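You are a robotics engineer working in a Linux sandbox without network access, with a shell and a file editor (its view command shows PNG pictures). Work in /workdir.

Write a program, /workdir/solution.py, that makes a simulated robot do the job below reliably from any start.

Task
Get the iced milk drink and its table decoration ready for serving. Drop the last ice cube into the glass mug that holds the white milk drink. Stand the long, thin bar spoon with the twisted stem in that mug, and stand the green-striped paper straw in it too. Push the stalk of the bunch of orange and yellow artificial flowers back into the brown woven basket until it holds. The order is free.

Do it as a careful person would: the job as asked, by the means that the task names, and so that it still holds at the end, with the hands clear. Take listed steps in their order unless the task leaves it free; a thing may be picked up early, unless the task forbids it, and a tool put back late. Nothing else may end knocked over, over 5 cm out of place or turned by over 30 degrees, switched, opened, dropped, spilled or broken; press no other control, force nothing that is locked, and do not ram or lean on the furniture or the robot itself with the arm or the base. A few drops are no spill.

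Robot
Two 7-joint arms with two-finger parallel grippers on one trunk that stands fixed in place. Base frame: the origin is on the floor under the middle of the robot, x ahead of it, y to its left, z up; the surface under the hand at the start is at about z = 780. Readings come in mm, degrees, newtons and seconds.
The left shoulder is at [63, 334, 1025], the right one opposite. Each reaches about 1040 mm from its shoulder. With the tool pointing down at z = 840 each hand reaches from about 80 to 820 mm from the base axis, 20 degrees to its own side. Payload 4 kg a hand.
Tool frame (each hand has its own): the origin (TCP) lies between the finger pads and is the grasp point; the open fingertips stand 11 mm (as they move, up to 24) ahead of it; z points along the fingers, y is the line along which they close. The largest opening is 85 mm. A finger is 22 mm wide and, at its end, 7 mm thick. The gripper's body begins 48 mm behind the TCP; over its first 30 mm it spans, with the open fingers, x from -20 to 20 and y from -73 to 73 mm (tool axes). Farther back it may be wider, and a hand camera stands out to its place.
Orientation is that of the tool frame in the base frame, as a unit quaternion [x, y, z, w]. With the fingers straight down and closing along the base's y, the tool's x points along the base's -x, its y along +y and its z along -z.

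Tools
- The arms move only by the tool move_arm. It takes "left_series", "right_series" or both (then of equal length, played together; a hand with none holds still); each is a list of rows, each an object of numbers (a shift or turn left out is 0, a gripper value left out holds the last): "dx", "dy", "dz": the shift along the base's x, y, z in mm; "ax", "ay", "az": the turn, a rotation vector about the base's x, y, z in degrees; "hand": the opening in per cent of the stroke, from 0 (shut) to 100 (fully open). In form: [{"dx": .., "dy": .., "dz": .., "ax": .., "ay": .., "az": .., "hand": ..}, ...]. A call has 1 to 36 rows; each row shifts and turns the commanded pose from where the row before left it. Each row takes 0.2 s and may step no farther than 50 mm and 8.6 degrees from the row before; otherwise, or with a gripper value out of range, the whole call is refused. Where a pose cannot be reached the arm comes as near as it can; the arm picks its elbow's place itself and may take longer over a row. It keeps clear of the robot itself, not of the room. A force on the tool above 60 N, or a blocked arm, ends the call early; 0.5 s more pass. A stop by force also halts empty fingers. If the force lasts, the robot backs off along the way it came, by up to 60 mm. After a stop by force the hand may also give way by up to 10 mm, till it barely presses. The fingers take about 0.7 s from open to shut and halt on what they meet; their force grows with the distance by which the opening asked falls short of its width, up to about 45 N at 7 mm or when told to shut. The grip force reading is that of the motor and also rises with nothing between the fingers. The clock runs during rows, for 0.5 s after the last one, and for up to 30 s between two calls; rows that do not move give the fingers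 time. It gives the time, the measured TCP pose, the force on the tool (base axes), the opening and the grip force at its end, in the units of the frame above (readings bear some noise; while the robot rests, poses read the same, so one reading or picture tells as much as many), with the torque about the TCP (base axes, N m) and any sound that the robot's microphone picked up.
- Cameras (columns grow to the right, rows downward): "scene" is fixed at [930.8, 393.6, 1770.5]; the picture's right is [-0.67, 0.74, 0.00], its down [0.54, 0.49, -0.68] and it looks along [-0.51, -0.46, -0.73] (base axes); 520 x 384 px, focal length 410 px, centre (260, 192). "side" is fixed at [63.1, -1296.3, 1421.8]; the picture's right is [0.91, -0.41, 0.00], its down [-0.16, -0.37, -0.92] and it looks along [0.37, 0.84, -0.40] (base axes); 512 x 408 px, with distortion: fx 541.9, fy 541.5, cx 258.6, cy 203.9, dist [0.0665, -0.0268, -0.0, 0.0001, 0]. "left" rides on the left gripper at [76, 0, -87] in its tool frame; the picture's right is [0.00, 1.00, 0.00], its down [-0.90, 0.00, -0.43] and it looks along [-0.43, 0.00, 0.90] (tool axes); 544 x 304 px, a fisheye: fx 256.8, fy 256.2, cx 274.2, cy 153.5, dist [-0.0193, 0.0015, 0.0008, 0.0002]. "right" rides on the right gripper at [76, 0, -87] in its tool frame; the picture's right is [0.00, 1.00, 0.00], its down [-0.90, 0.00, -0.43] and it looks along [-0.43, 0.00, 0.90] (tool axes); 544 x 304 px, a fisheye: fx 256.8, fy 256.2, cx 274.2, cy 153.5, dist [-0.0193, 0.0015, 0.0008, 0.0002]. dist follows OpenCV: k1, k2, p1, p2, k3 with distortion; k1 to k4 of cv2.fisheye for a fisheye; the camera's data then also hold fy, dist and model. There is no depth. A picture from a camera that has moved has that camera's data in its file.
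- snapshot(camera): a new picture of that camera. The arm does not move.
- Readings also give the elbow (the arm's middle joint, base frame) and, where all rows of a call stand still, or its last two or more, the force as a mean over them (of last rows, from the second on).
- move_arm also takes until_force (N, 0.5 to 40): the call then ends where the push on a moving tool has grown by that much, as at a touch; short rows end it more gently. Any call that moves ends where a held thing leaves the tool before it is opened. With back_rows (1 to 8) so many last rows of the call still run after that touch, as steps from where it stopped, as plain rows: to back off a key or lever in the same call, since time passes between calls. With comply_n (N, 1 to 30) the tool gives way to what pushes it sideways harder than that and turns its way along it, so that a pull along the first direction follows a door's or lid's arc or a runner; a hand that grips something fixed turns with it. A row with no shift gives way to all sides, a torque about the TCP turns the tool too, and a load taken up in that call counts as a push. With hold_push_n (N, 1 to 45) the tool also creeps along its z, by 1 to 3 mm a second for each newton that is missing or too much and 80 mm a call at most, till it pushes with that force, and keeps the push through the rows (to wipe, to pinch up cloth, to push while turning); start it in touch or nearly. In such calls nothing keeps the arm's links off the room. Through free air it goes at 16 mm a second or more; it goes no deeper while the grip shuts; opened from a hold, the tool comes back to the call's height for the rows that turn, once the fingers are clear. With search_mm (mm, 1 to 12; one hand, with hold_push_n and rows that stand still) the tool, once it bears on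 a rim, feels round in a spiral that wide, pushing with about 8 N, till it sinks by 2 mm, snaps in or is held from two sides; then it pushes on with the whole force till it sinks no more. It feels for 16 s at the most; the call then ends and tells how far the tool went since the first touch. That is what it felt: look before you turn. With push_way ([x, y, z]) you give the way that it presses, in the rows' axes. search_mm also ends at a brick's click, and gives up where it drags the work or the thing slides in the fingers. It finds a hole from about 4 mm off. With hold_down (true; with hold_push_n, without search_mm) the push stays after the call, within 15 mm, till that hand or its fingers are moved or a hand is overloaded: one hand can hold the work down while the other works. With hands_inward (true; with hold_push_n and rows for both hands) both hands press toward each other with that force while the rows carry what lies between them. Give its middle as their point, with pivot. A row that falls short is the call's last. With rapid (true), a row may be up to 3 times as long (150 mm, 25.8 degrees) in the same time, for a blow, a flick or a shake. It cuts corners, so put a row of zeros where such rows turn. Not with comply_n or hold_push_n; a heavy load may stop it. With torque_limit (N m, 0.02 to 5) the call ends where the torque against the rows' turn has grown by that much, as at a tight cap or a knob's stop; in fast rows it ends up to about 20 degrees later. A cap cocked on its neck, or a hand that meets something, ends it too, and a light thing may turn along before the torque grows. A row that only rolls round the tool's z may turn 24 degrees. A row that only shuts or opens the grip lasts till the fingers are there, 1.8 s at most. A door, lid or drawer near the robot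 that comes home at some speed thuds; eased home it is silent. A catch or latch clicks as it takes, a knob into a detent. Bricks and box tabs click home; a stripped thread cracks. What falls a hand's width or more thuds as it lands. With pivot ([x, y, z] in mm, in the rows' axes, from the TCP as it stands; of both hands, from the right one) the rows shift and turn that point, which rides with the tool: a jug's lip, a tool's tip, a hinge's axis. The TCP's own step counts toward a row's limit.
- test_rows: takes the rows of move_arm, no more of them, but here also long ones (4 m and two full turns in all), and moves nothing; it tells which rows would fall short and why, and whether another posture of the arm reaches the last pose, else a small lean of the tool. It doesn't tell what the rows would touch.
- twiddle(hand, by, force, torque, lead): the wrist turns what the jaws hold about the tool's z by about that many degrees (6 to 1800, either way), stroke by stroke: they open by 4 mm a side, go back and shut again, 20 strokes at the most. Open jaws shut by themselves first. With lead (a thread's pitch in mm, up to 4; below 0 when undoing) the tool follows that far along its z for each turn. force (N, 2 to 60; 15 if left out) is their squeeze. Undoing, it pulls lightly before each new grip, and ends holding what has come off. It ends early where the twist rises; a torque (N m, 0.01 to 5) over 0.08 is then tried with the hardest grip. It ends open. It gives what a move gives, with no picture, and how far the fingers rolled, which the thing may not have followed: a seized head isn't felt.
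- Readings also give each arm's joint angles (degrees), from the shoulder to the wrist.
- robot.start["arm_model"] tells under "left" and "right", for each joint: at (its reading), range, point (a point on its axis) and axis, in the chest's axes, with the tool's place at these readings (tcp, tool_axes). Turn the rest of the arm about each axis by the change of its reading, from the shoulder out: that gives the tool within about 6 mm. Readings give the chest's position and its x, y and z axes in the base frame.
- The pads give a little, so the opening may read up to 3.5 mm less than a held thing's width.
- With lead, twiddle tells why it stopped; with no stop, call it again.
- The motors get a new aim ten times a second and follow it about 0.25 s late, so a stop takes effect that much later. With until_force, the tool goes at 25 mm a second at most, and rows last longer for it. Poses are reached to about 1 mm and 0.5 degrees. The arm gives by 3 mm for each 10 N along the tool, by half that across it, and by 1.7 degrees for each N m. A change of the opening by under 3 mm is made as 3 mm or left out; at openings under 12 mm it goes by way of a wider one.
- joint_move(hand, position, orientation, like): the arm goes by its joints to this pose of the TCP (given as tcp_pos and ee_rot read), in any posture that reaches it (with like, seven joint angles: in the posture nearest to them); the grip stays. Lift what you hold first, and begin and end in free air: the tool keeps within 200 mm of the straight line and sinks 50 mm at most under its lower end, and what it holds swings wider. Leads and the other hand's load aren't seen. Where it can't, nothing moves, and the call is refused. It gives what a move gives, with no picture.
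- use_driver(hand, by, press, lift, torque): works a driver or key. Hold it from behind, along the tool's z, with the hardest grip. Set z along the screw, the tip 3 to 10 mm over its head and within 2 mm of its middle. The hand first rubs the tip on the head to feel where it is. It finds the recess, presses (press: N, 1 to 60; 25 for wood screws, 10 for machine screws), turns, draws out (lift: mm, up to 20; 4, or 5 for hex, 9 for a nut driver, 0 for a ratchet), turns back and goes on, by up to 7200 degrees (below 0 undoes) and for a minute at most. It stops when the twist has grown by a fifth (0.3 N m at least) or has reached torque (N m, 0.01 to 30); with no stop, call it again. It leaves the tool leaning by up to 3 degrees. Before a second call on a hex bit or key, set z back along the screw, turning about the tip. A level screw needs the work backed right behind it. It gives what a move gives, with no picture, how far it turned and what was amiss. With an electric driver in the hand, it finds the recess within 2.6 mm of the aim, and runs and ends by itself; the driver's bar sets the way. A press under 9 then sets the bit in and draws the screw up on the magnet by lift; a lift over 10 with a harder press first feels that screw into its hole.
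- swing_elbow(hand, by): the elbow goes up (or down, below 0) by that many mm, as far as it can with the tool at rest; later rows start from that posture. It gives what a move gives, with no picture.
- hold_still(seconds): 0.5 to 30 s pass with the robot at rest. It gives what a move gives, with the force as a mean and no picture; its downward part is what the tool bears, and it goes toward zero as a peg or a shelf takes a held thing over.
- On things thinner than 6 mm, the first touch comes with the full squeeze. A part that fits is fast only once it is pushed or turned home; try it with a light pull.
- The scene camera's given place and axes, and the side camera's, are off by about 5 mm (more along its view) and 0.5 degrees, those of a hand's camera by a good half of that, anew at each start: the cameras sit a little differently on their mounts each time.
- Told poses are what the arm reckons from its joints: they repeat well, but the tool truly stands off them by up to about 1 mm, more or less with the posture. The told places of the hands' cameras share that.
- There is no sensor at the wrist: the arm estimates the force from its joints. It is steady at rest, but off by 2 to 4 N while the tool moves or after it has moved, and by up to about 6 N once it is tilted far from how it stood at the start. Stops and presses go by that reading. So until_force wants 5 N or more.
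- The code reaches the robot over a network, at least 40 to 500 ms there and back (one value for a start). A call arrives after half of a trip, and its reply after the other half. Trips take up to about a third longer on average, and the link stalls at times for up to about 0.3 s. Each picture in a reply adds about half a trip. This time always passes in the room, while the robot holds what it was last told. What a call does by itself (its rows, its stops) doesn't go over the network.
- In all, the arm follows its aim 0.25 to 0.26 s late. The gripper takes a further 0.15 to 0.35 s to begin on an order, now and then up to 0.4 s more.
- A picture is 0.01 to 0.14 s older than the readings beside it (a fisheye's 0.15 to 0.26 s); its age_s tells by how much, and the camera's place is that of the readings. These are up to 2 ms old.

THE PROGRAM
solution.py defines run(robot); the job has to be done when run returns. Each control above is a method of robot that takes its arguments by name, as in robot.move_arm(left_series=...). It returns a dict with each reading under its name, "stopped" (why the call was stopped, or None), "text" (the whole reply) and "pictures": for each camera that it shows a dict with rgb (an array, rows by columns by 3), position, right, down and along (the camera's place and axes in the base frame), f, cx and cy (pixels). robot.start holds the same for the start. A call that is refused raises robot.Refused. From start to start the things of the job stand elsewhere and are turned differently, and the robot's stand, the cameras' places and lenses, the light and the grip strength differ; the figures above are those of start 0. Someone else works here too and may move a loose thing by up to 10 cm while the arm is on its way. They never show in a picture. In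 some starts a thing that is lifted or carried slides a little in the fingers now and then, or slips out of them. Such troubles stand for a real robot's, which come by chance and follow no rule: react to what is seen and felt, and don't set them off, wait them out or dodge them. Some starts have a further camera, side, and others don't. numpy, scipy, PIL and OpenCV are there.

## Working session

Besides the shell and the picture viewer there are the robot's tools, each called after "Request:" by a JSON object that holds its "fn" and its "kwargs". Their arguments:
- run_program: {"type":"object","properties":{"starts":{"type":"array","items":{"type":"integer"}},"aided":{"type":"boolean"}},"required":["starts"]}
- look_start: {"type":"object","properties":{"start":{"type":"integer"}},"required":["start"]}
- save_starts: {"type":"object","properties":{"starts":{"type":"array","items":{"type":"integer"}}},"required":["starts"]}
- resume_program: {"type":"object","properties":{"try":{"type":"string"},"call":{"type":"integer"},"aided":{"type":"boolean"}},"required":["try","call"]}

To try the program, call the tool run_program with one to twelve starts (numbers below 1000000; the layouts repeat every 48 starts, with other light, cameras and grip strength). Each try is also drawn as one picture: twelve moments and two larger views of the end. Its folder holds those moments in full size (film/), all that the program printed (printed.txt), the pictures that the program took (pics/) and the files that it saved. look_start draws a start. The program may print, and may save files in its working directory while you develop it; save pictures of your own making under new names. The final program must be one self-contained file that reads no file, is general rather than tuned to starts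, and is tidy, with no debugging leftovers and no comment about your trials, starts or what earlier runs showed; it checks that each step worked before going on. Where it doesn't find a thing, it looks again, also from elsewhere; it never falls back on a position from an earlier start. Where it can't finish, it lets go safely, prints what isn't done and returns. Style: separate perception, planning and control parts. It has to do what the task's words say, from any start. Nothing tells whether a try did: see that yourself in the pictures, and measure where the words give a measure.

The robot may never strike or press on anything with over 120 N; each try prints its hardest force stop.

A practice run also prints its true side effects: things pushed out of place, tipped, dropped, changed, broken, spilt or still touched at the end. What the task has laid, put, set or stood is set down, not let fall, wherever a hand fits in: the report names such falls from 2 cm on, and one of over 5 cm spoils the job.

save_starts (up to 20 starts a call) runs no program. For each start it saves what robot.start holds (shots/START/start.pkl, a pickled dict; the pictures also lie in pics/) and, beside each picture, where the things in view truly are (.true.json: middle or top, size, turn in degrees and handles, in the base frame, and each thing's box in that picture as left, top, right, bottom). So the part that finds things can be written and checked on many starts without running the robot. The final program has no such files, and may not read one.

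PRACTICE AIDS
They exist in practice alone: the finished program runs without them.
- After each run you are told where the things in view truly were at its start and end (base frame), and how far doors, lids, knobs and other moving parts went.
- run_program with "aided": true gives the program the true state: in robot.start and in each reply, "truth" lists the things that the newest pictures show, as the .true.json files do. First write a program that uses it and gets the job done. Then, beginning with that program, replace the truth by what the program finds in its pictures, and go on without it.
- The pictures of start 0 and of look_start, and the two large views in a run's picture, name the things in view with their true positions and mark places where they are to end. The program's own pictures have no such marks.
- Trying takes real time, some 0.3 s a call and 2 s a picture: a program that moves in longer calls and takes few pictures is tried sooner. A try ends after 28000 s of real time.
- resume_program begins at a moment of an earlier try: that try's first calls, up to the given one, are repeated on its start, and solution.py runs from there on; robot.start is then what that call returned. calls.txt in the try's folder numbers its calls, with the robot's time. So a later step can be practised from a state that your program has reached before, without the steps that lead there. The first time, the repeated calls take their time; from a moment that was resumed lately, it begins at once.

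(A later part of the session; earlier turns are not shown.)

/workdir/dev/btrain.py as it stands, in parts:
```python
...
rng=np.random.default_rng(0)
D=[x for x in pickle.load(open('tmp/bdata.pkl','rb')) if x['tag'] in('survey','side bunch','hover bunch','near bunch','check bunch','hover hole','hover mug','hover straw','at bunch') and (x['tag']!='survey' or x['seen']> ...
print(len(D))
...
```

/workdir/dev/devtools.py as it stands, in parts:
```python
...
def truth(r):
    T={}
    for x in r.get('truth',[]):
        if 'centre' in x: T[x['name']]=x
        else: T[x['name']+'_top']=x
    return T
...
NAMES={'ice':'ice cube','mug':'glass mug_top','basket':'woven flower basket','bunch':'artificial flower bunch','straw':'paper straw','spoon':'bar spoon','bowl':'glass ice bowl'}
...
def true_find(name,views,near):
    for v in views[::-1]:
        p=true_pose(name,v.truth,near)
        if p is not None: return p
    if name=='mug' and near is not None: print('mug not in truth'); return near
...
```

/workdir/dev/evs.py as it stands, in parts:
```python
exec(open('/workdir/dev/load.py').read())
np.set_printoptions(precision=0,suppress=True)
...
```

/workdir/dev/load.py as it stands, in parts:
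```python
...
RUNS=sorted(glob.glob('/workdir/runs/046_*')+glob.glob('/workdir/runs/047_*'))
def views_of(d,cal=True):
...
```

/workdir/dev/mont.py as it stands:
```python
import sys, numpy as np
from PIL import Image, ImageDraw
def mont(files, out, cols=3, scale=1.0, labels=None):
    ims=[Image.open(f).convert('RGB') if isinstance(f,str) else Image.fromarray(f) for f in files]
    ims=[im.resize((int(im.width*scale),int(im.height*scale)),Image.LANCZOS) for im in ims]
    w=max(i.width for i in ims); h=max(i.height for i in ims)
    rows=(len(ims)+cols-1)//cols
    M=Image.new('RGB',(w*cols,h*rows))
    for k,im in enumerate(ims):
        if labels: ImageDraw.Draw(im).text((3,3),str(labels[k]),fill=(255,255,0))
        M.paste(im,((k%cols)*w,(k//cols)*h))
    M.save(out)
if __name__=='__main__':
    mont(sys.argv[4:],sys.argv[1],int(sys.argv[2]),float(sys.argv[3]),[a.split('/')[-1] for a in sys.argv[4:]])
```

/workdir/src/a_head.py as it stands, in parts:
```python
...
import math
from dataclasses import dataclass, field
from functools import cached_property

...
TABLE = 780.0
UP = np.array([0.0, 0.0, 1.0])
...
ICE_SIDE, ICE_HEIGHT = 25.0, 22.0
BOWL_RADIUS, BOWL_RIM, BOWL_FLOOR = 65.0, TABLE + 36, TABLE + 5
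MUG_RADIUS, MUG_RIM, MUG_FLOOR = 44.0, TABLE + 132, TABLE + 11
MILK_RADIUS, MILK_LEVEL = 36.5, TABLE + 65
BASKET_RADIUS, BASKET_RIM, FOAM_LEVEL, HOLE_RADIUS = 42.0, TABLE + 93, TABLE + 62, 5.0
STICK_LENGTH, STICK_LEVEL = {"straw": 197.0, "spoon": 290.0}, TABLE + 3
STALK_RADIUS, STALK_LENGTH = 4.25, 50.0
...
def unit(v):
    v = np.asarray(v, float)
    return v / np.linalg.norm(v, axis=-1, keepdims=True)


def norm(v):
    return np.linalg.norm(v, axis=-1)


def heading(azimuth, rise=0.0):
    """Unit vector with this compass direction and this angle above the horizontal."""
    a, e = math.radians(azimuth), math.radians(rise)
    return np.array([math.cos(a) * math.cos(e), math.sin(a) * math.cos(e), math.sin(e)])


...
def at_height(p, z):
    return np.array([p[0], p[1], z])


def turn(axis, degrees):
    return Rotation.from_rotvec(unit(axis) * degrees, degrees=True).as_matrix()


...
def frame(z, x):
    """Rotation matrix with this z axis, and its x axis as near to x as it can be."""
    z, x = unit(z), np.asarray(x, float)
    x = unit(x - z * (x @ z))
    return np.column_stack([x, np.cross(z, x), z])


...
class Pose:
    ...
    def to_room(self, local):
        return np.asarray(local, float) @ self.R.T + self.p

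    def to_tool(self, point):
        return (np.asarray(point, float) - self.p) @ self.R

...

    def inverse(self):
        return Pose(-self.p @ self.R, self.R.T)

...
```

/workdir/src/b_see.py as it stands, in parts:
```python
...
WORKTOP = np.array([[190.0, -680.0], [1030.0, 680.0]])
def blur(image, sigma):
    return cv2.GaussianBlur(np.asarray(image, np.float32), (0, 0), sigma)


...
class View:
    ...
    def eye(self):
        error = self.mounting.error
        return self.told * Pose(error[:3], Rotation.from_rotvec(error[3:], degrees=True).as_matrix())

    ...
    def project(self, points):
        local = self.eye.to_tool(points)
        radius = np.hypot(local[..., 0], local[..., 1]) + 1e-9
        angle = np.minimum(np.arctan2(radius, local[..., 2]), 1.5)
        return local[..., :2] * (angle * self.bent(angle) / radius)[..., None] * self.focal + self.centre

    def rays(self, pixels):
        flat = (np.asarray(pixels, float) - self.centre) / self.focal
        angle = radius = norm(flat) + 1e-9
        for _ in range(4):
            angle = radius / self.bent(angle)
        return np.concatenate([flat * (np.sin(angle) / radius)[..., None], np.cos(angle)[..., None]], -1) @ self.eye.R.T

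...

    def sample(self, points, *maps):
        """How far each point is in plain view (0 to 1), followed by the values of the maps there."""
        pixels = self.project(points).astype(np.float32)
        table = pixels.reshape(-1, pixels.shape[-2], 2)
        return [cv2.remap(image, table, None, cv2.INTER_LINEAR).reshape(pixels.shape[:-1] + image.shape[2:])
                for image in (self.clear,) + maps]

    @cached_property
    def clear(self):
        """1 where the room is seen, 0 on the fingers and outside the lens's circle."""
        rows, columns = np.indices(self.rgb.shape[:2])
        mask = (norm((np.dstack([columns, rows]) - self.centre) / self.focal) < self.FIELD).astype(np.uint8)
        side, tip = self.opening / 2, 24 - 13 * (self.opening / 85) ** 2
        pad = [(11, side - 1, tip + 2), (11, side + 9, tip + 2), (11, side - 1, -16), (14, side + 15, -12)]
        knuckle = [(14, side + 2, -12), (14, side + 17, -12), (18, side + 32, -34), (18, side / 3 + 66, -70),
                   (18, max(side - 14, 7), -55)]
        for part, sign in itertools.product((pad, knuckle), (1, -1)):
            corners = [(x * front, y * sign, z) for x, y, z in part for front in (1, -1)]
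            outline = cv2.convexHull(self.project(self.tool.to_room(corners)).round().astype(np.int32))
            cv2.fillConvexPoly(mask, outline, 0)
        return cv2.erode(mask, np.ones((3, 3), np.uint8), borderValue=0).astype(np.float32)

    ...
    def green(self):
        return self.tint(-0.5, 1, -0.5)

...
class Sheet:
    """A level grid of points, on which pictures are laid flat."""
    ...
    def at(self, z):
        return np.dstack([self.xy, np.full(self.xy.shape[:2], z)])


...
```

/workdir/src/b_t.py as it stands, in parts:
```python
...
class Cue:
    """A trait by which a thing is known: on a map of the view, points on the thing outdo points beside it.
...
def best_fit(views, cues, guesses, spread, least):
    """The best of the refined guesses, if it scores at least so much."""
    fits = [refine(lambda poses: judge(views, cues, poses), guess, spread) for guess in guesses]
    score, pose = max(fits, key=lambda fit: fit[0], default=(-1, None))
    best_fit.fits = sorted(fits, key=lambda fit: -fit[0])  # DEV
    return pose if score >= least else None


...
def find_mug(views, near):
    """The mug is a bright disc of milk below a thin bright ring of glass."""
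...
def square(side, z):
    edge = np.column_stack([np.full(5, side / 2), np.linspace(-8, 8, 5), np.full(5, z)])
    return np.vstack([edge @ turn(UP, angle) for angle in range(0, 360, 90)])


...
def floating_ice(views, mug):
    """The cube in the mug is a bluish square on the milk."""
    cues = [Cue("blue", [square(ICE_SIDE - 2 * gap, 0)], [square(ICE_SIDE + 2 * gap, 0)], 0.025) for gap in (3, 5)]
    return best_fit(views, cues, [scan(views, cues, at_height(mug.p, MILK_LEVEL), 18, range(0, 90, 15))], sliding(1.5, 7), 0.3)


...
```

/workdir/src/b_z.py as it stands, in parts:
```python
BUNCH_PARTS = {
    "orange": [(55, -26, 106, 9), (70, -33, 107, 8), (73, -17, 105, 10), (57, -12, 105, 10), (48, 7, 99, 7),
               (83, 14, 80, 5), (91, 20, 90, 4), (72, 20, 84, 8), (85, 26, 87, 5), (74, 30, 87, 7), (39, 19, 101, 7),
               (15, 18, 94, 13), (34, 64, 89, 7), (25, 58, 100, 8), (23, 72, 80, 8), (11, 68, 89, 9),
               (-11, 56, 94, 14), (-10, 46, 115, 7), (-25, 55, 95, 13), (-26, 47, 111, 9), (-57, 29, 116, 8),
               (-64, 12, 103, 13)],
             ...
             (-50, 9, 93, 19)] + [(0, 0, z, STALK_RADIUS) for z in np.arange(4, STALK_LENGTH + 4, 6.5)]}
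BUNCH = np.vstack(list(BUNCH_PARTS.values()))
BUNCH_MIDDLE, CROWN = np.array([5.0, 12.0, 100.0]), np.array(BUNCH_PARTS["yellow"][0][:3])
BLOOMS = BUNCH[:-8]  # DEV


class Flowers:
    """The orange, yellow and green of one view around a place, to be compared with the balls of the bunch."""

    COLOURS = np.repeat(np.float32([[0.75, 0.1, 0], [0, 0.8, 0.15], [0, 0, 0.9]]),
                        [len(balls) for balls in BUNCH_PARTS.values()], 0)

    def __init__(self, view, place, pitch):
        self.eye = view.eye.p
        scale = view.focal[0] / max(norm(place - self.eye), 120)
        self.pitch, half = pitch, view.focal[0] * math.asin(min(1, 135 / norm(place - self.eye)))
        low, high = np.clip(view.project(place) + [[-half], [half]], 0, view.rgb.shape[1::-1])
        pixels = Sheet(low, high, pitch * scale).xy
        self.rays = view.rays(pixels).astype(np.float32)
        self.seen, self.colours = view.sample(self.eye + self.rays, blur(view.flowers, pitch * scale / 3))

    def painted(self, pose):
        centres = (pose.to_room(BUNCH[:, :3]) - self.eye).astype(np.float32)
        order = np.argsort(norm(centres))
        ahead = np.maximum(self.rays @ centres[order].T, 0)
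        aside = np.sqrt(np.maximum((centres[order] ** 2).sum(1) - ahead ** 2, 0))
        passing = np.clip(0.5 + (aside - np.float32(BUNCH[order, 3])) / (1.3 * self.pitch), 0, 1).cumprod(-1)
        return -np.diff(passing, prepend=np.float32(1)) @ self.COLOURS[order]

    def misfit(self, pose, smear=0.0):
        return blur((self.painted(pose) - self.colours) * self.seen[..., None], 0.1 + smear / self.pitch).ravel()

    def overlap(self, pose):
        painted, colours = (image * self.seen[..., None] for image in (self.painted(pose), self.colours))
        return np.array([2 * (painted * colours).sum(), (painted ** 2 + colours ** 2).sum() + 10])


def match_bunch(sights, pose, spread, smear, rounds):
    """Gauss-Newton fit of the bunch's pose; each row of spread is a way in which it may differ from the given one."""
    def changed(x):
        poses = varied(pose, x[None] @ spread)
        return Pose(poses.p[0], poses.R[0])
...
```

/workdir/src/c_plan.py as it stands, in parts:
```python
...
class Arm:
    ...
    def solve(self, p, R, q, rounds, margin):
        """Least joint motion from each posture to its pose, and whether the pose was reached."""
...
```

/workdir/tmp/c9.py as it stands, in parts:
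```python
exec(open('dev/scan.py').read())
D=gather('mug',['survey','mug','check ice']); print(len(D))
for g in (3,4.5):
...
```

View /workdir/tmp/m.png

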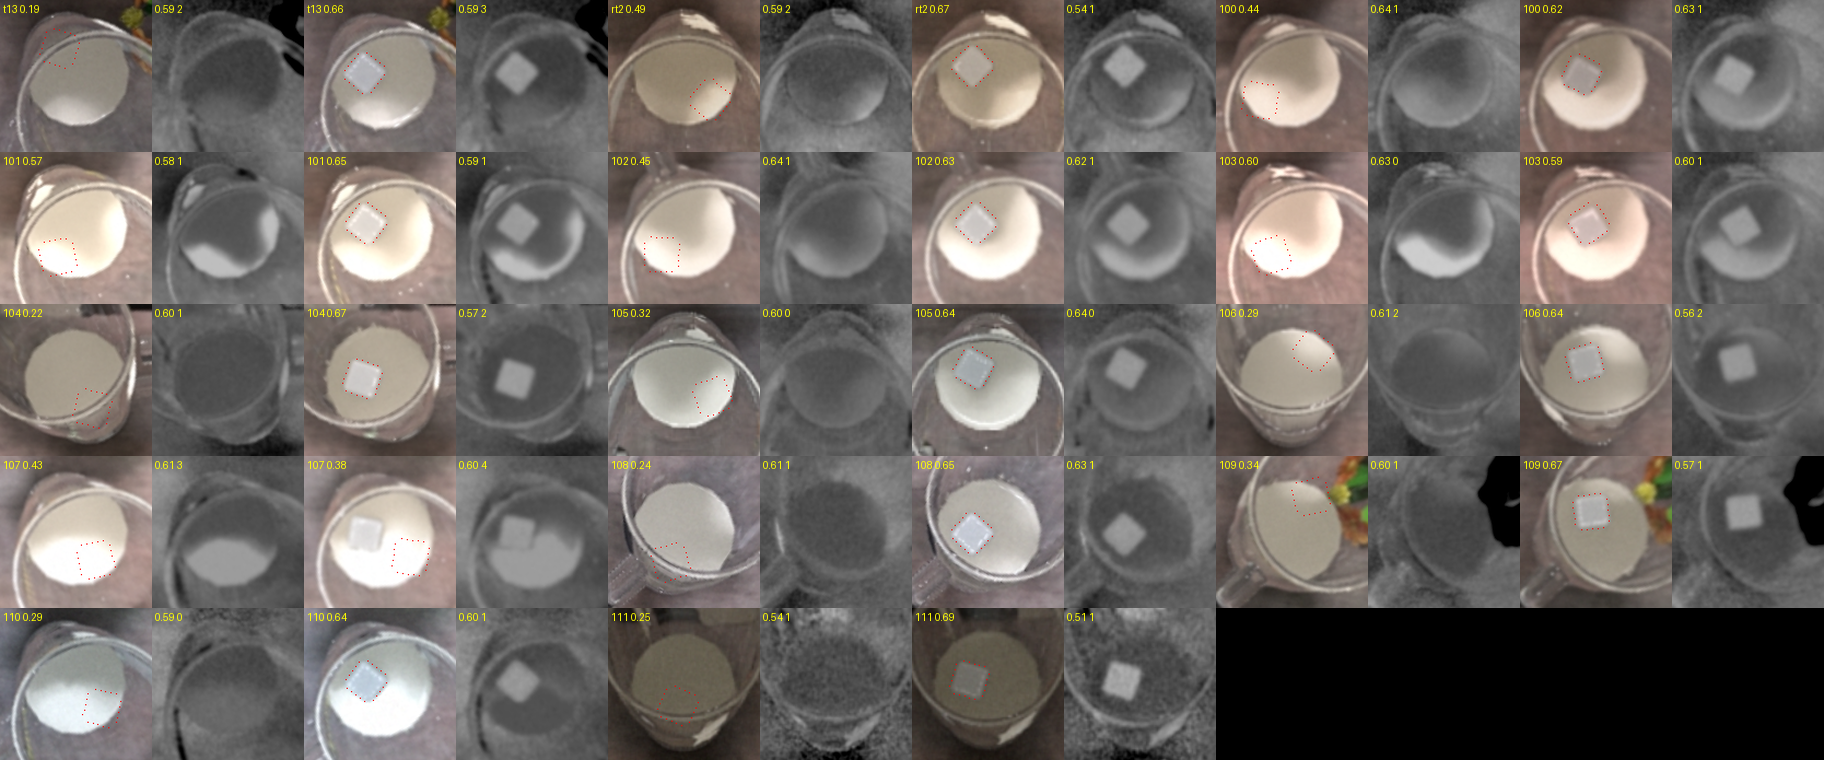

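```bash
cd /workdir && python - <<'E'
s=open('src/b_see.py').read()
s=s.replace('''    @cached_property
    def warm(self):''','''    @cached_property
    def frost(self):
        """Higher on ice than on milk, be that in the shade or overexposed."""
        return self.blue - 0.3 * self.light

    @cached_property
    def warm(self):''')
open('src/b_see.py','w').write(s)
s=open('src/b_t.py').read()
s=s.replace('''Cue("blue", [square(ICE_SIDE - 2 * gap, 0)], [square(ICE_SIDE + 2 * gap, 0)], 0.025) for gap in (3, 5)]''','''Cue("frost", [square(ICE_SIDE - 2 * gap, 0)], [square(ICE_SIDE + 2 * gap, 0)], 0.02, 0.015) for gap in (2, 4)]''')
open('src/b_t.py','w').write(s)
exec(open('/workdir/dev/load.py').read())
np.set_printoptions(precision=1,suppress=True)
for d in RUNS:
    V=views_of(d); out=[]
    for v in V:
        if v.tag in('hover mug','check ice') or v.tag in('watch straw mug',):
            m=find_mug([v],true_find('mug',V[:v.k+1],None)); floating_ice([v],m); s,P=best_fit.fits[0]
            out.append(f'{v.tag} {s:.2f}'+(f' {(P.p-v.truth[NAMES["ice"]]["centre"])[:2]}' if v.tag!='hover mug' and NAMES['ice'] in v.truth else ''))
    print(d[-3:],' | '.join(out))
E
grep -h -i "left the tool" -B3 -A2 runs/04[67]_*/trace.txt | cut -c1-260 | head -50
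```

```text
t13 hover mug -0.11 | check ice 0.46 [0.2 3.2] | watch straw mug 0.24 [-1.4  6.7]
rt2 hover mug -0.09 | check ice 0.50 [0. 1.] | watch straw mug 0.27 [-3.1 -2. ]
100 hover mug 0.09 | check ice 0.58 [-0.2 -2.1]
101 hover mug -0.07 | check ice 0.48 [0.8 0.3] | watch straw mug 0.29 [ 1.3 -1.8]
102 hover mug -0.02 | check ice 0.51 [-1.7  0.2]
103 hover mug 0.23 | check ice 0.53 [-1.8  0.5]
104 hover mug -0.24 | check ice 0.40 [ 0.5 -0.3] | watch straw mug 0.45 [4.5 6.1]
105 hover mug 0.06 | check ice 0.50 [-1.   0.1]
106 hover mug -0.20 | check ice 0.50 [-0.6 -0.8]
107 hover mug -0.04 | check ice 0.41 [0.6 0.3] | watch straw mug 0.21 [-4.5  0.5]
108 hover mug -0.14 | check ice 0.39 [-0.7 -0.5] | watch straw mug 0.44 [1.3 2.9]
109 hover mug 0.11 | check ice 0.47 [-0.1 -1. ] | watch straw mug 0.29 [ 1.4 -0.6]
110 hover mug 0.04 | check ice 0.56 [-1.9 -0.7] | watch straw mug 0.20 [-6.1 -2. ]
111 hover mug -0.07 | check ice 0.52 [ 1.1 -1. ] | watch straw mug 0.27 [-1.2 -2.3]
    view 12 right at ice
[122.5] rows right 1 p [833.9, -355.5, 814.0] q [-2, 72, 39, 42, -74, 73, -89] F [0.8, 0.4, -0.5] w 24.8 51.0
    view 13 right shut ice
[126.2] rows right 15 p [834.2, -356.2, 924.4] q [-4, 66, 42, 34, -71, 82, -98] F [1.1, 1.9, -1.4] w 0.0 41.2 stopped in row 10 (right hand): the held thing left the tool; the commanded pose is now the measured one
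    view 14 left recover
[128.4] rows left 1 p [330.1, 499.5, 1150.0] q [-40, 1, -8, 87, 0, 92, 122] F [-1.9, 2.9, 0.5] w 85.2 0.0
--
[227.7] rows right 1 p [837.4, -164.1, 1024.3] q [-2, 57, 0, 34, -41, 69, 91] F [0.9, 1.7, -0.9] w 55.7 0.0
[230.4] rows right 10 {'until_force': 10} p [855.1, -134.3, 989.4] q [0, 62, 0, 30, -41, 67, 90] F [-0.7, 0.5, -0.6] w 55.7 0.0
    view 30 right at crown
[233.3] rows right 1 p [854.9, -134.1, 990.5] q [0, 62, 0, 31, -41, 66, 90] F [-0.8, 2.7, 0.3] w 19.6 18.9 stopped in row 1 (right hand): the held thing left the tool; the commanded pose is now the measured one
    view 31 left recover
[236.0] rows left 1 p [858.7, -119.9, 879.6] q [0, 85, -65, 55, -51, -1, 121] F [0.6, -0.4, -1.3] w 30.5 0.1
--
    view 20 left at bunch
[159.3] rows left 1 p [477.2, 337.9, 820.0] q [-26, 50, -13, 88, -17, 70, 93] F [0.8, 0.2, -1.2] w 8.7 42.7
    view 21 left shut bunch
[162.0] rows left 17 p [477.2, 337.8, 877.0] q [-26, 44, -12, 86, -18, 77, 91] F [2.1, 0.6, -1.6] w 0.0 35.3 stopped in row 5 (left hand): the held thing left the tool; the commanded pose is now the measured one
    view 22 left recover
[164.6] rows left 1 p [477.2, 337.8, 877.1] q [-26, 45, -12, 86, -18, 77, 91] F [1.8, 0.7, -1.5] w 30.1 0.0
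--
[231.5] rows right 1 p [789.2, -167.6, 991.4] q [0, 58, 19, 48, -72, 80, 120] F [-2.6, -0.8, 6.9] w 0.0 31.3
    view 31 right shut crown
    view 32 left recover
[235.1] rows left 1 p [791.0, -152.2, 880.6] q [-1, 84, -66, 67, -8, -7, 80] F [-0.9, 0.1, 0.5] w 30.4 0.1 stopped in row 1 (right hand): the held thing left the tool; the commanded pose is now the measured one
--
[271.4] rows right 1 p [852.0, -207.4, 1017.7] q [-6, 60, 6, 37, -59, 71, 104] F [2.4, -1.8, 0.1] w 55.7 0.0
[274.4] rows right 11 {'until_force': 10} p [872.0, -171.8, 987.4] q [-4, 64, 6, 32, -59, 68, 102] F [2.2, -0.7, 0.7] w 55.7 0.1
    view 30 right at crown
[278.3] rows right 1 p [871.3, -172.5, 988.5] q [-4, 64, 6, 32, -59, 68, 102] F [1.4, -0.3, 3.1] w 19.7 36.4 stopped in row 1 (right hand): the held thing left the tool; the commanded pose is now the measured one
    view 31 left recover
[281.7] rows left 1 p [876.6, -155.0, 881.1] q [8, 84, -54, 42, -25, 8, 85] F [1.6, -0.7, -1.8] w 29.6 0.0
```

```bash
cd /workdir && cp -r src tmp/src_before_wiring && cat > src/b_t.py <<'E'
@dataclass
class Cue:
    """A trait by which a thing is known: on a map of the view, points on the thing outdo points beside it.
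    Both are stacks of point lists in the thing's own axes; the least of `on` is set against `rival` of `off`."""
    map: str
    on: list
    off: list = None
    scale: float = 0.1
    margin: float = 0.0
    rival: object = np.max

    def evidence(self, view, poses):
        """For each pose, the mean evidence (-1 to 1 a point) and the share of the points that is in view."""
        stack = np.array(self.on + (self.off or []), float)
        points = stack.reshape(-1, 3) @ poses.R.transpose(0, 2, 1) + poses.p[:, None]
        seen, values = (a.reshape(-1, *stack.shape[:2]) for a in view.sample(points, getattr(view, self.map)))
        beside = self.rival(values[:, len(self.on):], 1) if self.off else 0
        lead = values[:, :len(self.on)].min(1) - beside - self.margin
        seen = seen.min(1) * view.sharpness(points.mean(1))[:, None]
        return (seen * lead / (np.abs(lead) + self.scale)).mean(1), seen.mean(1)


def judge(views, cues, poses, doubt=0.12, strictness=7.0):
    """How well each of many poses fits the views, up to 1. The weakest cues count most, and what is hardly seen
    scores low."""
    evidence, seen = np.sum([[cue.evidence(view, poses) for cue in cues] for view in views], 0).transpose(1, 0, 2)
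    merits = (evidence + 0.25 * doubt) / (seen + doubt)
    return -np.log(np.exp(-strictness * merits).mean(0)) / strictness * (seen / (seen + doubt)).mean(0)


def varied(pose, changes):
    """Many poses: this one shifted and turned about its origin by each row of changes."""
    turns = Rotation.from_rotvec(changes[:, 3:], degrees=True).as_matrix()
    return Pose(pose.p + changes[:, :3], turns @ pose.R)


def sliding(shift, angle=0):
    """The changes by which a thing varies that stays on its level."""
    return np.diag([shift, shift, 0, 0, 0, angle])[[0, 1, 5] if angle else [0, 1]]


def hinge(pose, height, axis, degrees):
    """The change that turns a pose about an axis through a point on its z axis."""
    return np.concatenate([np.cross(pose.z * height, axis) * math.radians(degrees), np.multiply(axis, degrees)])


def refine(views, cues, pose, spread, rounds=9, count=160):
    """The best score near a pose, and the pose that has it. Each row of spread is a change by which it may vary."""
    random = np.random.default_rng(0)
    mean, cover = np.zeros(len(spread)), np.eye(len(spread))
    for _ in range(rounds):
        draws = random.multivariate_normal(mean, cover, count)
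        draws[0] = mean
        best = draws[np.argsort(-judge(views, cues, varied(pose, draws @ spread)))[:count // 8]]
        mean, cover = best.mean(0), 0.25 * cover + 0.75 * np.cov(best.T)
    found = varied(pose, mean[None] @ spread)
    return judge(views, cues, found)[0], found[0]


def best_fit(views, cues, guesses, spread, least, expected=None):
    """The best of the refined guesses, if it scores at least so much. Being where it is expected counts for it."""
    fits = [refine(views, cues, guess, spread) for guess in guesses + ([expected] if expected else [])]
    best_fit.fits = sorted(fits, key=lambda fit: -fit[0])  # DEV
    if expected:
        fits = [(score + 0.1 * (norm(pose.p - expected.p) < 12), pose) for score, pose in fits]
    score, pose = max(fits, key=lambda fit: fit[0], default=(-1, None))
    return pose if score >= least else None


def region(around, reach):
    """The corners of the part of the table that is searched."""
    return WORKTOP if around is None else np.clip([around[:2] - reach, around[:2] + reach], *WORKTOP)


def likely_spots(views, cues, z, around, count=6):
    """Places on a level at which rough cues fit best."""
    points = Sheet(*region(around, 140), 5.0).at(z)
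    batches = np.array_split(points.reshape(-1, 3), 1 + points.size // 9000)
    scores = np.concatenate([judge(views, cues, Pose(p, np.eye(3)[None])) for p in batches]).reshape(points.shape[:2])
    peaks = (scores == ndimage.maximum_filter(scores, 9)) & (scores > 0)
    return points[peaks][np.argsort(-scores[peaks])[:count]]


def scan(views, cues, spot, reach, yaws=(0,), pitch=3.0):
    """The pose that fits best of a lattice around a spot."""
    steps = np.arange(-reach, reach + 1, pitch)
    poses = varied(Pose(spot), np.array([(x, y, 0, 0, 0, yaw) for x in steps for y in steps for yaw in yaws]))
    return poses[judge(views, cues, poses).argmax()]


def ring(radius, z=0.0, count=32):
    angles = np.linspace(0, 2 * np.pi, count, endpoint=False)
    return np.column_stack([radius * np.cos(angles), radius * np.sin(angles), np.full(count, z)])


def square(side, z=0.0):
    edge = np.column_stack([np.full(5, side / 2), np.linspace(-8, 8, 5), np.full(5, z)])
    return np.vstack([edge @ turn(UP, angle) for angle in range(0, 360, 90)])


def along(low, high, aside=0.0, count=24):
    return np.column_stack([np.zeros(count), np.full(count, aside), np.linspace(low, high, count)])


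def oval(middle, length, width, grown):
    x, y, z = ring(1, 0, 20).T
    return np.column_stack([z, y * (width / 2 + grown), middle + x * (length / 2 + grown)])


# Mug, basket and ice cube ---------------------------------------------------------------

def find_mug(views, around, expected):
    """The middle of the mug's rim. The mug is a bright disc of milk below a thin bright ring of glass."""
    milk, floor = MILK_LEVEL - MUG_RIM, MUG_FLOOR - MUG_RIM
    rough = [Cue("light", [ring(MILK_RADIUS - 6, milk, 12)], [ring(MILK_RADIUS + 6, milk, 12)], 0.25)]
    cues = [Cue("light", [ring(MILK_RADIUS - gap, milk)], [ring(MILK_RADIUS + gap, z) for z in (milk, floor)], 0.15,
                rival=np.min) for gap in (2, 5)]
    cues += [Cue("light", [ring(MUG_RADIUS)], [ring(MUG_RADIUS - 4), ring(MUG_RADIUS + 4)], 0.06, rival=np.mean)]
    guesses = [scan(views, cues, spot, 12) for spot in likely_spots(views, rough, MUG_RIM, around)]
    return best_fit(views, cues, guesses, sliding(1.5), 0.42, expected)


def hole_cues():
    return [Cue("dark", [ring(HOLE_RADIUS - gap, 0, 16)], [ring(HOLE_RADIUS + gap, 0, 16)], 0.15) for gap in (1.5, 4)]


def find_basket(views, around, expected):
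    """The mouth of the basket's hole. The basket is a reddish brown rim above green foam with a black hole in it."""
    rim = BASKET_RIM - FOAM_LEVEL
    rough = [Cue("green", [ring(16, 0, 12)], None, 0.08, 0.05),
             Cue("warm", [ring(BASKET_RADIUS, rim, 12)], [ring(16, 0, 12)], 0.15, 0.1),
             Cue("blue", [ring(16, 0, 12), ring(BASKET_RADIUS, rim, 12)], None, 0.1, -0.3)]
    cues = rough + hole_cues() + [Cue("dark", [ring(BASKET_RADIUS, rim)], [ring(BASKET_RADIUS + 22, rim)], 0.2)]
    guesses = [scan(views, cues, spot, 27) for spot in likely_spots(views, rough, FOAM_LEVEL, around)]
    return best_fit(views, cues, guesses, sliding(1.5), 0.31, expected)


def hole_in_slit(view, expected):
    """The basket's hole, as the hand that holds the bunch sees it between its shut fingers."""
    view.clear = np.ones_like(view.light)
    return best_fit([view], hole_cues(), [scan([view], hole_cues(), expected.p, 10, pitch=1.0)], sliding(0.5), 0.61)


def find_bowl(views, cube):
    """The glass bowl is a thin dark ring around the cube."""
    beside = [ring(BOWL_RADIUS + gap, 0, 48) for gap in (-4, 4)]
    cues = [Cue("dark", [ring(BOWL_RADIUS, 0, 48)], beside, 0.06, rival=np.mean)]
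    return best_fit(views, cues, [scan(views, cues, at_height(cube.p, BOWL_RIM), 54)], sliding(1.5), 0.22)


def find_ice(views, around, expected):
    """The middle of the cube, a pale, bluish box. In the bowl its x axis is the one that points most to the wall."""
    ends = (ICE_HEIGHT / 2 - 1, 1 - ICE_HEIGHT / 2)
    rough = [Cue(name, [ring(7, 0, 8)], [ring(26, 0, 8)], scale) for name, scale in (("light", 0.15), ("blue", 0.08))]
    cues = [Cue(name, [square(ICE_SIDE - 2 * gap, z) for z in ends], [square(ICE_SIDE + 2 * gap, z) for z in ends],
                scale, rival=np.min)
            for name, gap, scale in (("light", 1.8, 0.15), ("light", 4, 0.15), ("blue", 4, 0.04))]
    cues += [Cue("blue", [ring(6, 5, 12)], None, 0.02, 0.07)]
    level = expected.p[2] if expected else BOWL_FLOOR + ICE_HEIGHT / 2
    guesses = [scan(views, cues, spot, 9, range(0, 90, 15)) for spot in likely_spots(views, rough, level, around, 8)]
    cube = best_fit(views, cues, guesses, sliding(1.5, 7), 0.4, expected)
    if not cube:
        return None
    fits = best_fit.fits  # DEV
    if expected and norm(cube.p - expected.p) < 12:
        outward = expected.R[:, 0]
    else:
        bowl = find_bowl(views, cube)
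        level, outward = (BOWL_FLOOR if bowl else TABLE) + ICE_HEIGHT / 2, cube.p - (bowl or cube).p
    best_fit.fits = fits  # DEV
    turns = [cube.R @ turn(UP, angle) for angle in range(0, 360, 90)]
    return Pose(at_height(cube.p, level), max(turns, key=lambda R: R[:, 0] @ outward))


def floating_ice(views, mug):
    """The cube in the mug is a bluish square on the milk."""
    cues = [Cue("frost", [square(ICE_SIDE - 2 * gap)], [square(ICE_SIDE + 2 * gap)], 0.02, 0.015) for gap in (2, 4)]
    guess = scan(views, cues, at_height(mug.p, MILK_LEVEL), 21, range(0, 90, 15))
    return best_fit(views, cues, [guess], sliding(1.5, 7), 0.27)


# Straw and spoon: the origin is the foot (the spoon's bowl), z runs along the stick ------

def lines_on_table(views, name, length, around, count=30):
    """Middles and directions of the best thin ridges of a map that lie on the table and are so long."""
    sheet = Sheet(*region(around, 300), 1.5)
    points, total, weight = sheet.at(STICK_LEVEL), 0, 0.1
    for view in views:
        seen, values = view.sample(points, getattr(view, name))
        seen = cv2.erode(seen, np.ones((7, 7))) * view.sharpness(points)
        total, weight = total + seen * (values - blur(values * seen, 25) / (blur(seen, 25) + 1e-6)), weight + seen
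    image, side = (total / weight).astype(np.float32), int(norm(points.shape[:2]))
    lines = []
    for angle in np.arange(0, 180, 1.5):
        axes = turn(UP, angle)[:2, :2]
        corner = np.array(image.shape) / 2 - axes @ [side / 2, side / 2]
        turned = cv2.warpAffine(image, np.column_stack([axes[::-1, ::-1], corner[::-1]]), (side, side),
                                flags=cv2.INTER_LINEAR | cv2.WARP_INVERSE_MAP)
        turned = cv2.blur(turned, (1, 21))
        ridge = turned - np.maximum(np.roll(turned, 4, 1), np.roll(turned, -4, 1))
        ridge = cv2.blur(ridge / (np.abs(ridge) + 0.06), (1, int(length / sheet.pitch)))
        for _ in range(3):
            _, value, _, (j, i) = cv2.minMaxLoc(ridge)
            middle = sheet.low + sheet.pitch * (corner + axes @ [i, j])
            lines.append((value, at_height(middle, STICK_LEVEL), heading(angle)))
            ridge[max(0, i - 100):i + 100, max(0, j - 8):j + 8] = 0
    kept = []
    for _, middle, way in sorted(lines, key=lambda line: -line[0]):
        if all(norm(np.cross(middle - m, w)) > 12 or norm(middle - m) > length or abs(way @ w) < 0.97 for m, w in kept):
            kept.append((middle, way))
    return kept[:count]


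def lying_cues(name):
    """The straw is a bright green line that ends; the spoon is a glinting grey line between a bowl and a disc."""
    length = STICK_LENGTH[name]
    if name == "straw":
        ends = [np.vstack([along(gap, gap * 3, 0, 4), along(length - gap, length - gap * 3, 0, 4)]) for gap in (2, -2)]
        lines = {aside: along(4, length - 4, aside, 36) for aside in (-6, -1, 0, 1, 6)}
        return [Cue("green", [lines[0]], [lines[-6], lines[6]], 0.04, 0.04),
                Cue("gleam", [lines[-1], lines[1]], [lines[-6], lines[6]], 0.3),
                Cue("gleam", ends[:1], ends[1:], 0.5)]
    cues = [Cue("gleam", [along(start, start + 75)], [along(start, start + 75, aside)], 0.1)
            for start in (43, 118, 193) for aside in (-5, 5)]
    stem = [along(50 + ahead, 250 + ahead, aside, 36) for ahead in (0, 4, 8) for aside in (-1.5, 1.5)]
    cues += [Cue("green", [along(50, 250, 9, 36)], stem, 0.02, -0.095)]
    return cues + [Cue("green", [oval(*shape, -gap)], [oval(*shape, gap)], 0.02)
                   for shape in ((20, 38, 24), (length - 8, 17, 16)) for gap in (2.5, 4.5)]


def find_stick(name, views, around, expected):
    """A stick that lies on the table."""
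    cues, steps = lying_cues(name), np.arange(-90, 91, 3.0)[:, None] - STICK_LENGTH[name] / 2
    guesses = []
    for middle, way in lines_on_table(views, *(("green", 180) if name == "straw" else ("gleam", 220)), around):
        for ahead in (way, -way):
            if not expected or ahead @ expected.z > -0.9:
                feet, R = middle + ahead * steps, frame(ahead, UP)
                scores = judge(views, cues, Pose(feet, R[None]))
                guesses.append((scores.max(), Pose(feet[scores.argmax()], R)))
    guesses = [pose for _, pose in sorted(guesses, key=lambda guess: -guess[0])[:5]]
    return best_fit(views, cues, guesses, sliding(2, 0.7), 0.22 if name == "straw" else 0.3, expected)


def shaft_cues(name, low, high):
    """A stick in the air is a thin line before any background, and the straw a green one."""
    ends = np.linspace(low, high, 4)
    maps = [("thin", 0.04, 0.01)] + [("green", 0.03, 0.0)] * (name == "straw")
    return [Cue(map_name, [along(a, b)], [along(a, b) + aside for aside in ring(9, 0, 4)], scale, margin, np.mean)
            for a, b in zip(ends, ends[1:]) for map_name, scale, margin in maps]


def held_stick(name, view, expected, hold):
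    """A stick that the other hand holds so far from its foot: it may have turned between the pads."""
    across, cues = expected.R[:, 1], shaft_cues(name, 10, hold - 30)
    ways = np.array([hinge(expected, hold, across, 0.5), [*np.cross(across, expected.z), 0, 0, 0]])
    changes = np.array(list(itertools.product(range(-50, 51), range(-8, 9, 2))))
    poses = varied(expected, changes @ ways)
    best = (judge([view], cues, poses) - 0.002 * np.abs(changes[:, 0])).argmax()
    return best_fit([view], cues, [poses[best]], ways, 0.18, expected)


def standing_stick(name, views, mug):
    """A stick that stands in the mug and leans on its rim."""
    feet = np.vstack([ring(radius, MUG_FLOOR - MUG_RIM, radius) for radius in (32, 22, 11)])
    feet, rests = np.moveaxis(list(itertools.product(feet, ring(MUG_RADIUS - 5, 0, 120))), 1, 0)
    z = unit(rests - feet)
    y = unit(np.cross(UP, z))
    poses = Pose(mug.p + feet, np.stack([np.cross(y, z), y, z], -1))
    cues = shaft_cues(name, STICK_LENGTH[name] * 0.45, STICK_LENGTH[name] - 12)
    scores = np.concatenate([judge(views, cues, poses[part]) for part in np.array_split(np.arange(len(feet)), 8)])
    spread = np.diag([1.5, 1.5, 0, 0.7, 0.7, 0])[[0, 1, 3, 4]]
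    return best_fit(views, cues, [poses[i] for i in np.argsort(-scores)[:3]], spread, 0.25)


E
python - <<'E'
s=open('/workdir/src/b_z.py').read()
head=s[:s.index('BUNCH = np.vstack')]
s='''# The bunch: the origin is the stalk's tip, z runs along the stalk; its parts are balls (x, y, z, radius)

'''+head+'''BUNCH = np.vstack(list(BUNCH_PARTS.values()))
BLOOMS = BUNCH[BUNCH[:, 2] > STALK_LENGTH + 10]
BUNCH_MIDDLE, CROWN = np.array([5.0, 12.0, 100.0]), np.array(BUNCH_PARTS["yellow"][0][:3])


class Flowers:
    """The orange, yellow and green of one view around a place, to be compared with the balls of the bunch."""

    COLOURS = np.repeat(np.float32([[0.75, 0.1, 0], [0, 0.8, 0.15], [0, 0, 0.9]]),
                        [len(balls) for balls in BUNCH_PARTS.values()], 0)

    def __init__(self, view, place, pitch):
        self.eye, self.pitch = view.eye.p, pitch
        distance = norm(place - self.eye)
        step, half = view.focal[0] * pitch / max(distance, 120), view.focal[0] * math.asin(min(1, 135 / distance))
        low, high = np.clip(view.project(place) + [[-half], [half]], 0, view.rgb.shape[1::-1])
        self.rays = view.rays(Sheet(low, high, step).xy).astype(np.float32)
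        self.seen, self.colours = view.sample(self.eye + self.rays, blur(view.flowers, step / 3))

    def painted(self, pose):
        centres = (pose.to_room(BUNCH[:, :3]) - self.eye).astype(np.float32)
        order = np.argsort(norm(centres))
        ahead = np.maximum(self.rays @ centres[order].T, 0)
        aside = np.sqrt(np.maximum((centres[order] ** 2).sum(1) - ahead ** 2, 0))
        passing = np.clip(0.5 + (aside - np.float32(BUNCH[order, 3])) / (1.3 * self.pitch), 0, 1).cumprod(-1)
        return -np.diff(passing, prepend=np.float32(1)) @ self.COLOURS[order]

    def misfit(self, pose, smear):
        return blur((self.painted(pose) - self.colours) * self.seen[..., None], 0.1 + smear / self.pitch).ravel()

    def overlap(self, pose):
        painted, colours = (image * self.seen[..., None] for image in (self.painted(pose), self.colours))
        return np.array([2 * (painted * colours).sum(), (painted ** 2 + colours ** 2).sum() + 10])


def match_bunch(sights, guess, spread, smear):
    """Gauss-Newton fit of the bunch near a guess; gives the overlap (up to 1) and the pose."""
    def misfit(x):
        pose = varied(guess, x[None] @ spread)[0]
        return np.concatenate([sight.misfit(pose, smear) * (1 + smear / 4) for sight in sights] + [x])

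    x, nudges = np.zeros(len(spread)), 0.7 / norm(spread)
    for _ in range(8):
        here = misfit(x)
        slopes = np.column_stack([misfit(x + nudge) - here for nudge in np.diag(nudges)]) / nudges
        x = x - 1.3 * np.linalg.solve(slopes.T @ slopes, slopes.T @ here)
    pose = varied(guess, x[None] @ spread)[0]
    shared, total = sum(sight.overlap(pose) for sight in sights)
    return shared / total, pose


def nearest_views(views, place, count=3):
    return sorted(views, key=lambda view: view.sample(place + ring(60))[0].mean() ** 2 / norm(place - view.eye.p))[-count:]


def follow_bunch(views, pose, spread, least=0.7):
    """The bunch near a pose, if the views bear it out."""
    for pitch, smear in ((6, 9), (3, 0)):
        middle = pose.to_room(BUNCH_MIDDLE)
        sights = [Flowers(view, middle, pitch) for view in nearest_views(views, middle)]
        score, pose = match_bunch(sights, pose, spread, smear)
    best_fit.fits = [(score, pose)]  # DEV
    return pose if score >= least else None


def lying_bunch(middle, azimuth, roll):
    """The pose in which the bunch rests on the stalk's tip and on its lowest blooms."""
    rise = np.degrees(np.arctan2(BLOOMS[:, 3] - BLOOMS[:, :3] @ heading(roll) - STALK_RADIUS, BLOOMS[:, 2])).max()
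    R = frame(heading(azimuth, rise), UP) @ turn(UP, -roll)
    return Pose(at_height(middle - R @ BUNCH_MIDDLE, STICK_LEVEL), R)


def lying_spread(pose):
    return np.vstack([np.diag([15, 15, 1, 0, 0, 0])[:3], hinge(pose, 80, UP, 10), hinge(pose, 0, pose.z, 8),
                      hinge(pose, 0, unit(np.cross(pose.z, UP)), 2)])


def find_bunch(views, around, expected):
    """The bunch is a heap of orange, yellow and green. It lies on the table, unless it is expected to stand."""
    if expected and stands(expected):
        turns = [hinge(expected, 0, axis, 4) for axis in np.eye(3)]
        return follow_bunch(views, expected, np.vstack([np.diag([4, 4, 4, 0, 0, 0])[:3], turns]))
    found = expected and follow_bunch(views, expected, lying_spread(expected), 0.74)
    if found:
        return found
    rough = [Cue(name, [np.vstack([ring(20, 0, 6), ring(45, 0, 10)])], None, 0.3) for name in ("bloom", "leaf")]
    fits = []
    for spot in likely_spots(views, rough, TABLE + 60, around, 2):
        sights = [Flowers(view, spot, 9) for view in nearest_views(views, spot)]
        guesses = [lying_bunch(spot, azimuth, roll) for azimuth in range(0, 360, 30) for roll in range(0, 360, 30)]
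        guesses.sort(key=lambda pose: sum((sight.misfit(pose, 12) ** 2).sum() for sight in sights))
        fits += [match_bunch(sights, pose, lying_spread(pose), 9) for pose in guesses[:6]]
    _, pose = max(fits, key=lambda fit: fit[0], default=(0, None))
    return pose and follow_bunch(views, pose, lying_spread(pose))


def held_bunch(view, held):
    """The bunch's pose in the hand that took this view: it may have slid and turned between the pads."""
    pose, across = view.tool * held, view.tool.R[:, 1]
    pads, deep = pose.to_tool(view.tool.p)[2], np.cross(across, pose.z)
    spread = np.array([hinge(pose, pads, across, 5), hinge(pose, pads, pose.z, 6), [*(pose.z * 3), 0, 0, 0],
                       [*(deep * 0.7), 0, 0, 0]])
    found = follow_bunch([view], pose, spread, 0.66)
    return found and view.tool.inverse() * found


FINDERS = {"mug": find_mug, "basket": find_basket, "ice": find_ice, "bunch": find_bunch,
           "spoon": partial(find_stick, "spoon"), "straw": partial(find_stick, "straw")}


def middle_of(name, pose):
    return pose.to_room(BUNCH_MIDDLE if name == "bunch" else [0, 0, STICK_LENGTH.get(name, 0) / 2])


def stands(pose):
    """Whether a stick or the bunch is about upright."""
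    return pose.z[2] > 0.75


'''
open('/workdir/src/b_z.py','w').write(s)
s=open('/workdir/src/a_head.py').read()
s=s.replace("from dataclasses import dataclass, field\nfrom functools import cached_property","from contextlib import contextmanager, suppress\nfrom dataclasses import dataclass, field\nfrom functools import cached_property, partial")
s=s.replace('''    def inverse(self):''','''    def __getitem__(self, index):
        """One or some of many poses that are kept as stacks."""
        return Pose(self.p[index], self.R[index])

    def inverse(self):''')
open('/workdir/src/a_head.py','w').write(s)
s=open('/workdir/src/b_see.py').read()
s=s.replace('''    @cached_property
    def clear(self):''','''    def sharpness(self, points):
        """How far this view counts at these points: 1 nearby, less from afar."""
        return 1 / (1 + (norm(points - self.eye.p) / 520) ** 6)

    @cached_property
    def clear(self):''')
open('/workdir/src/b_see.py','w').write(s)
E
```

```text
(no output)
```

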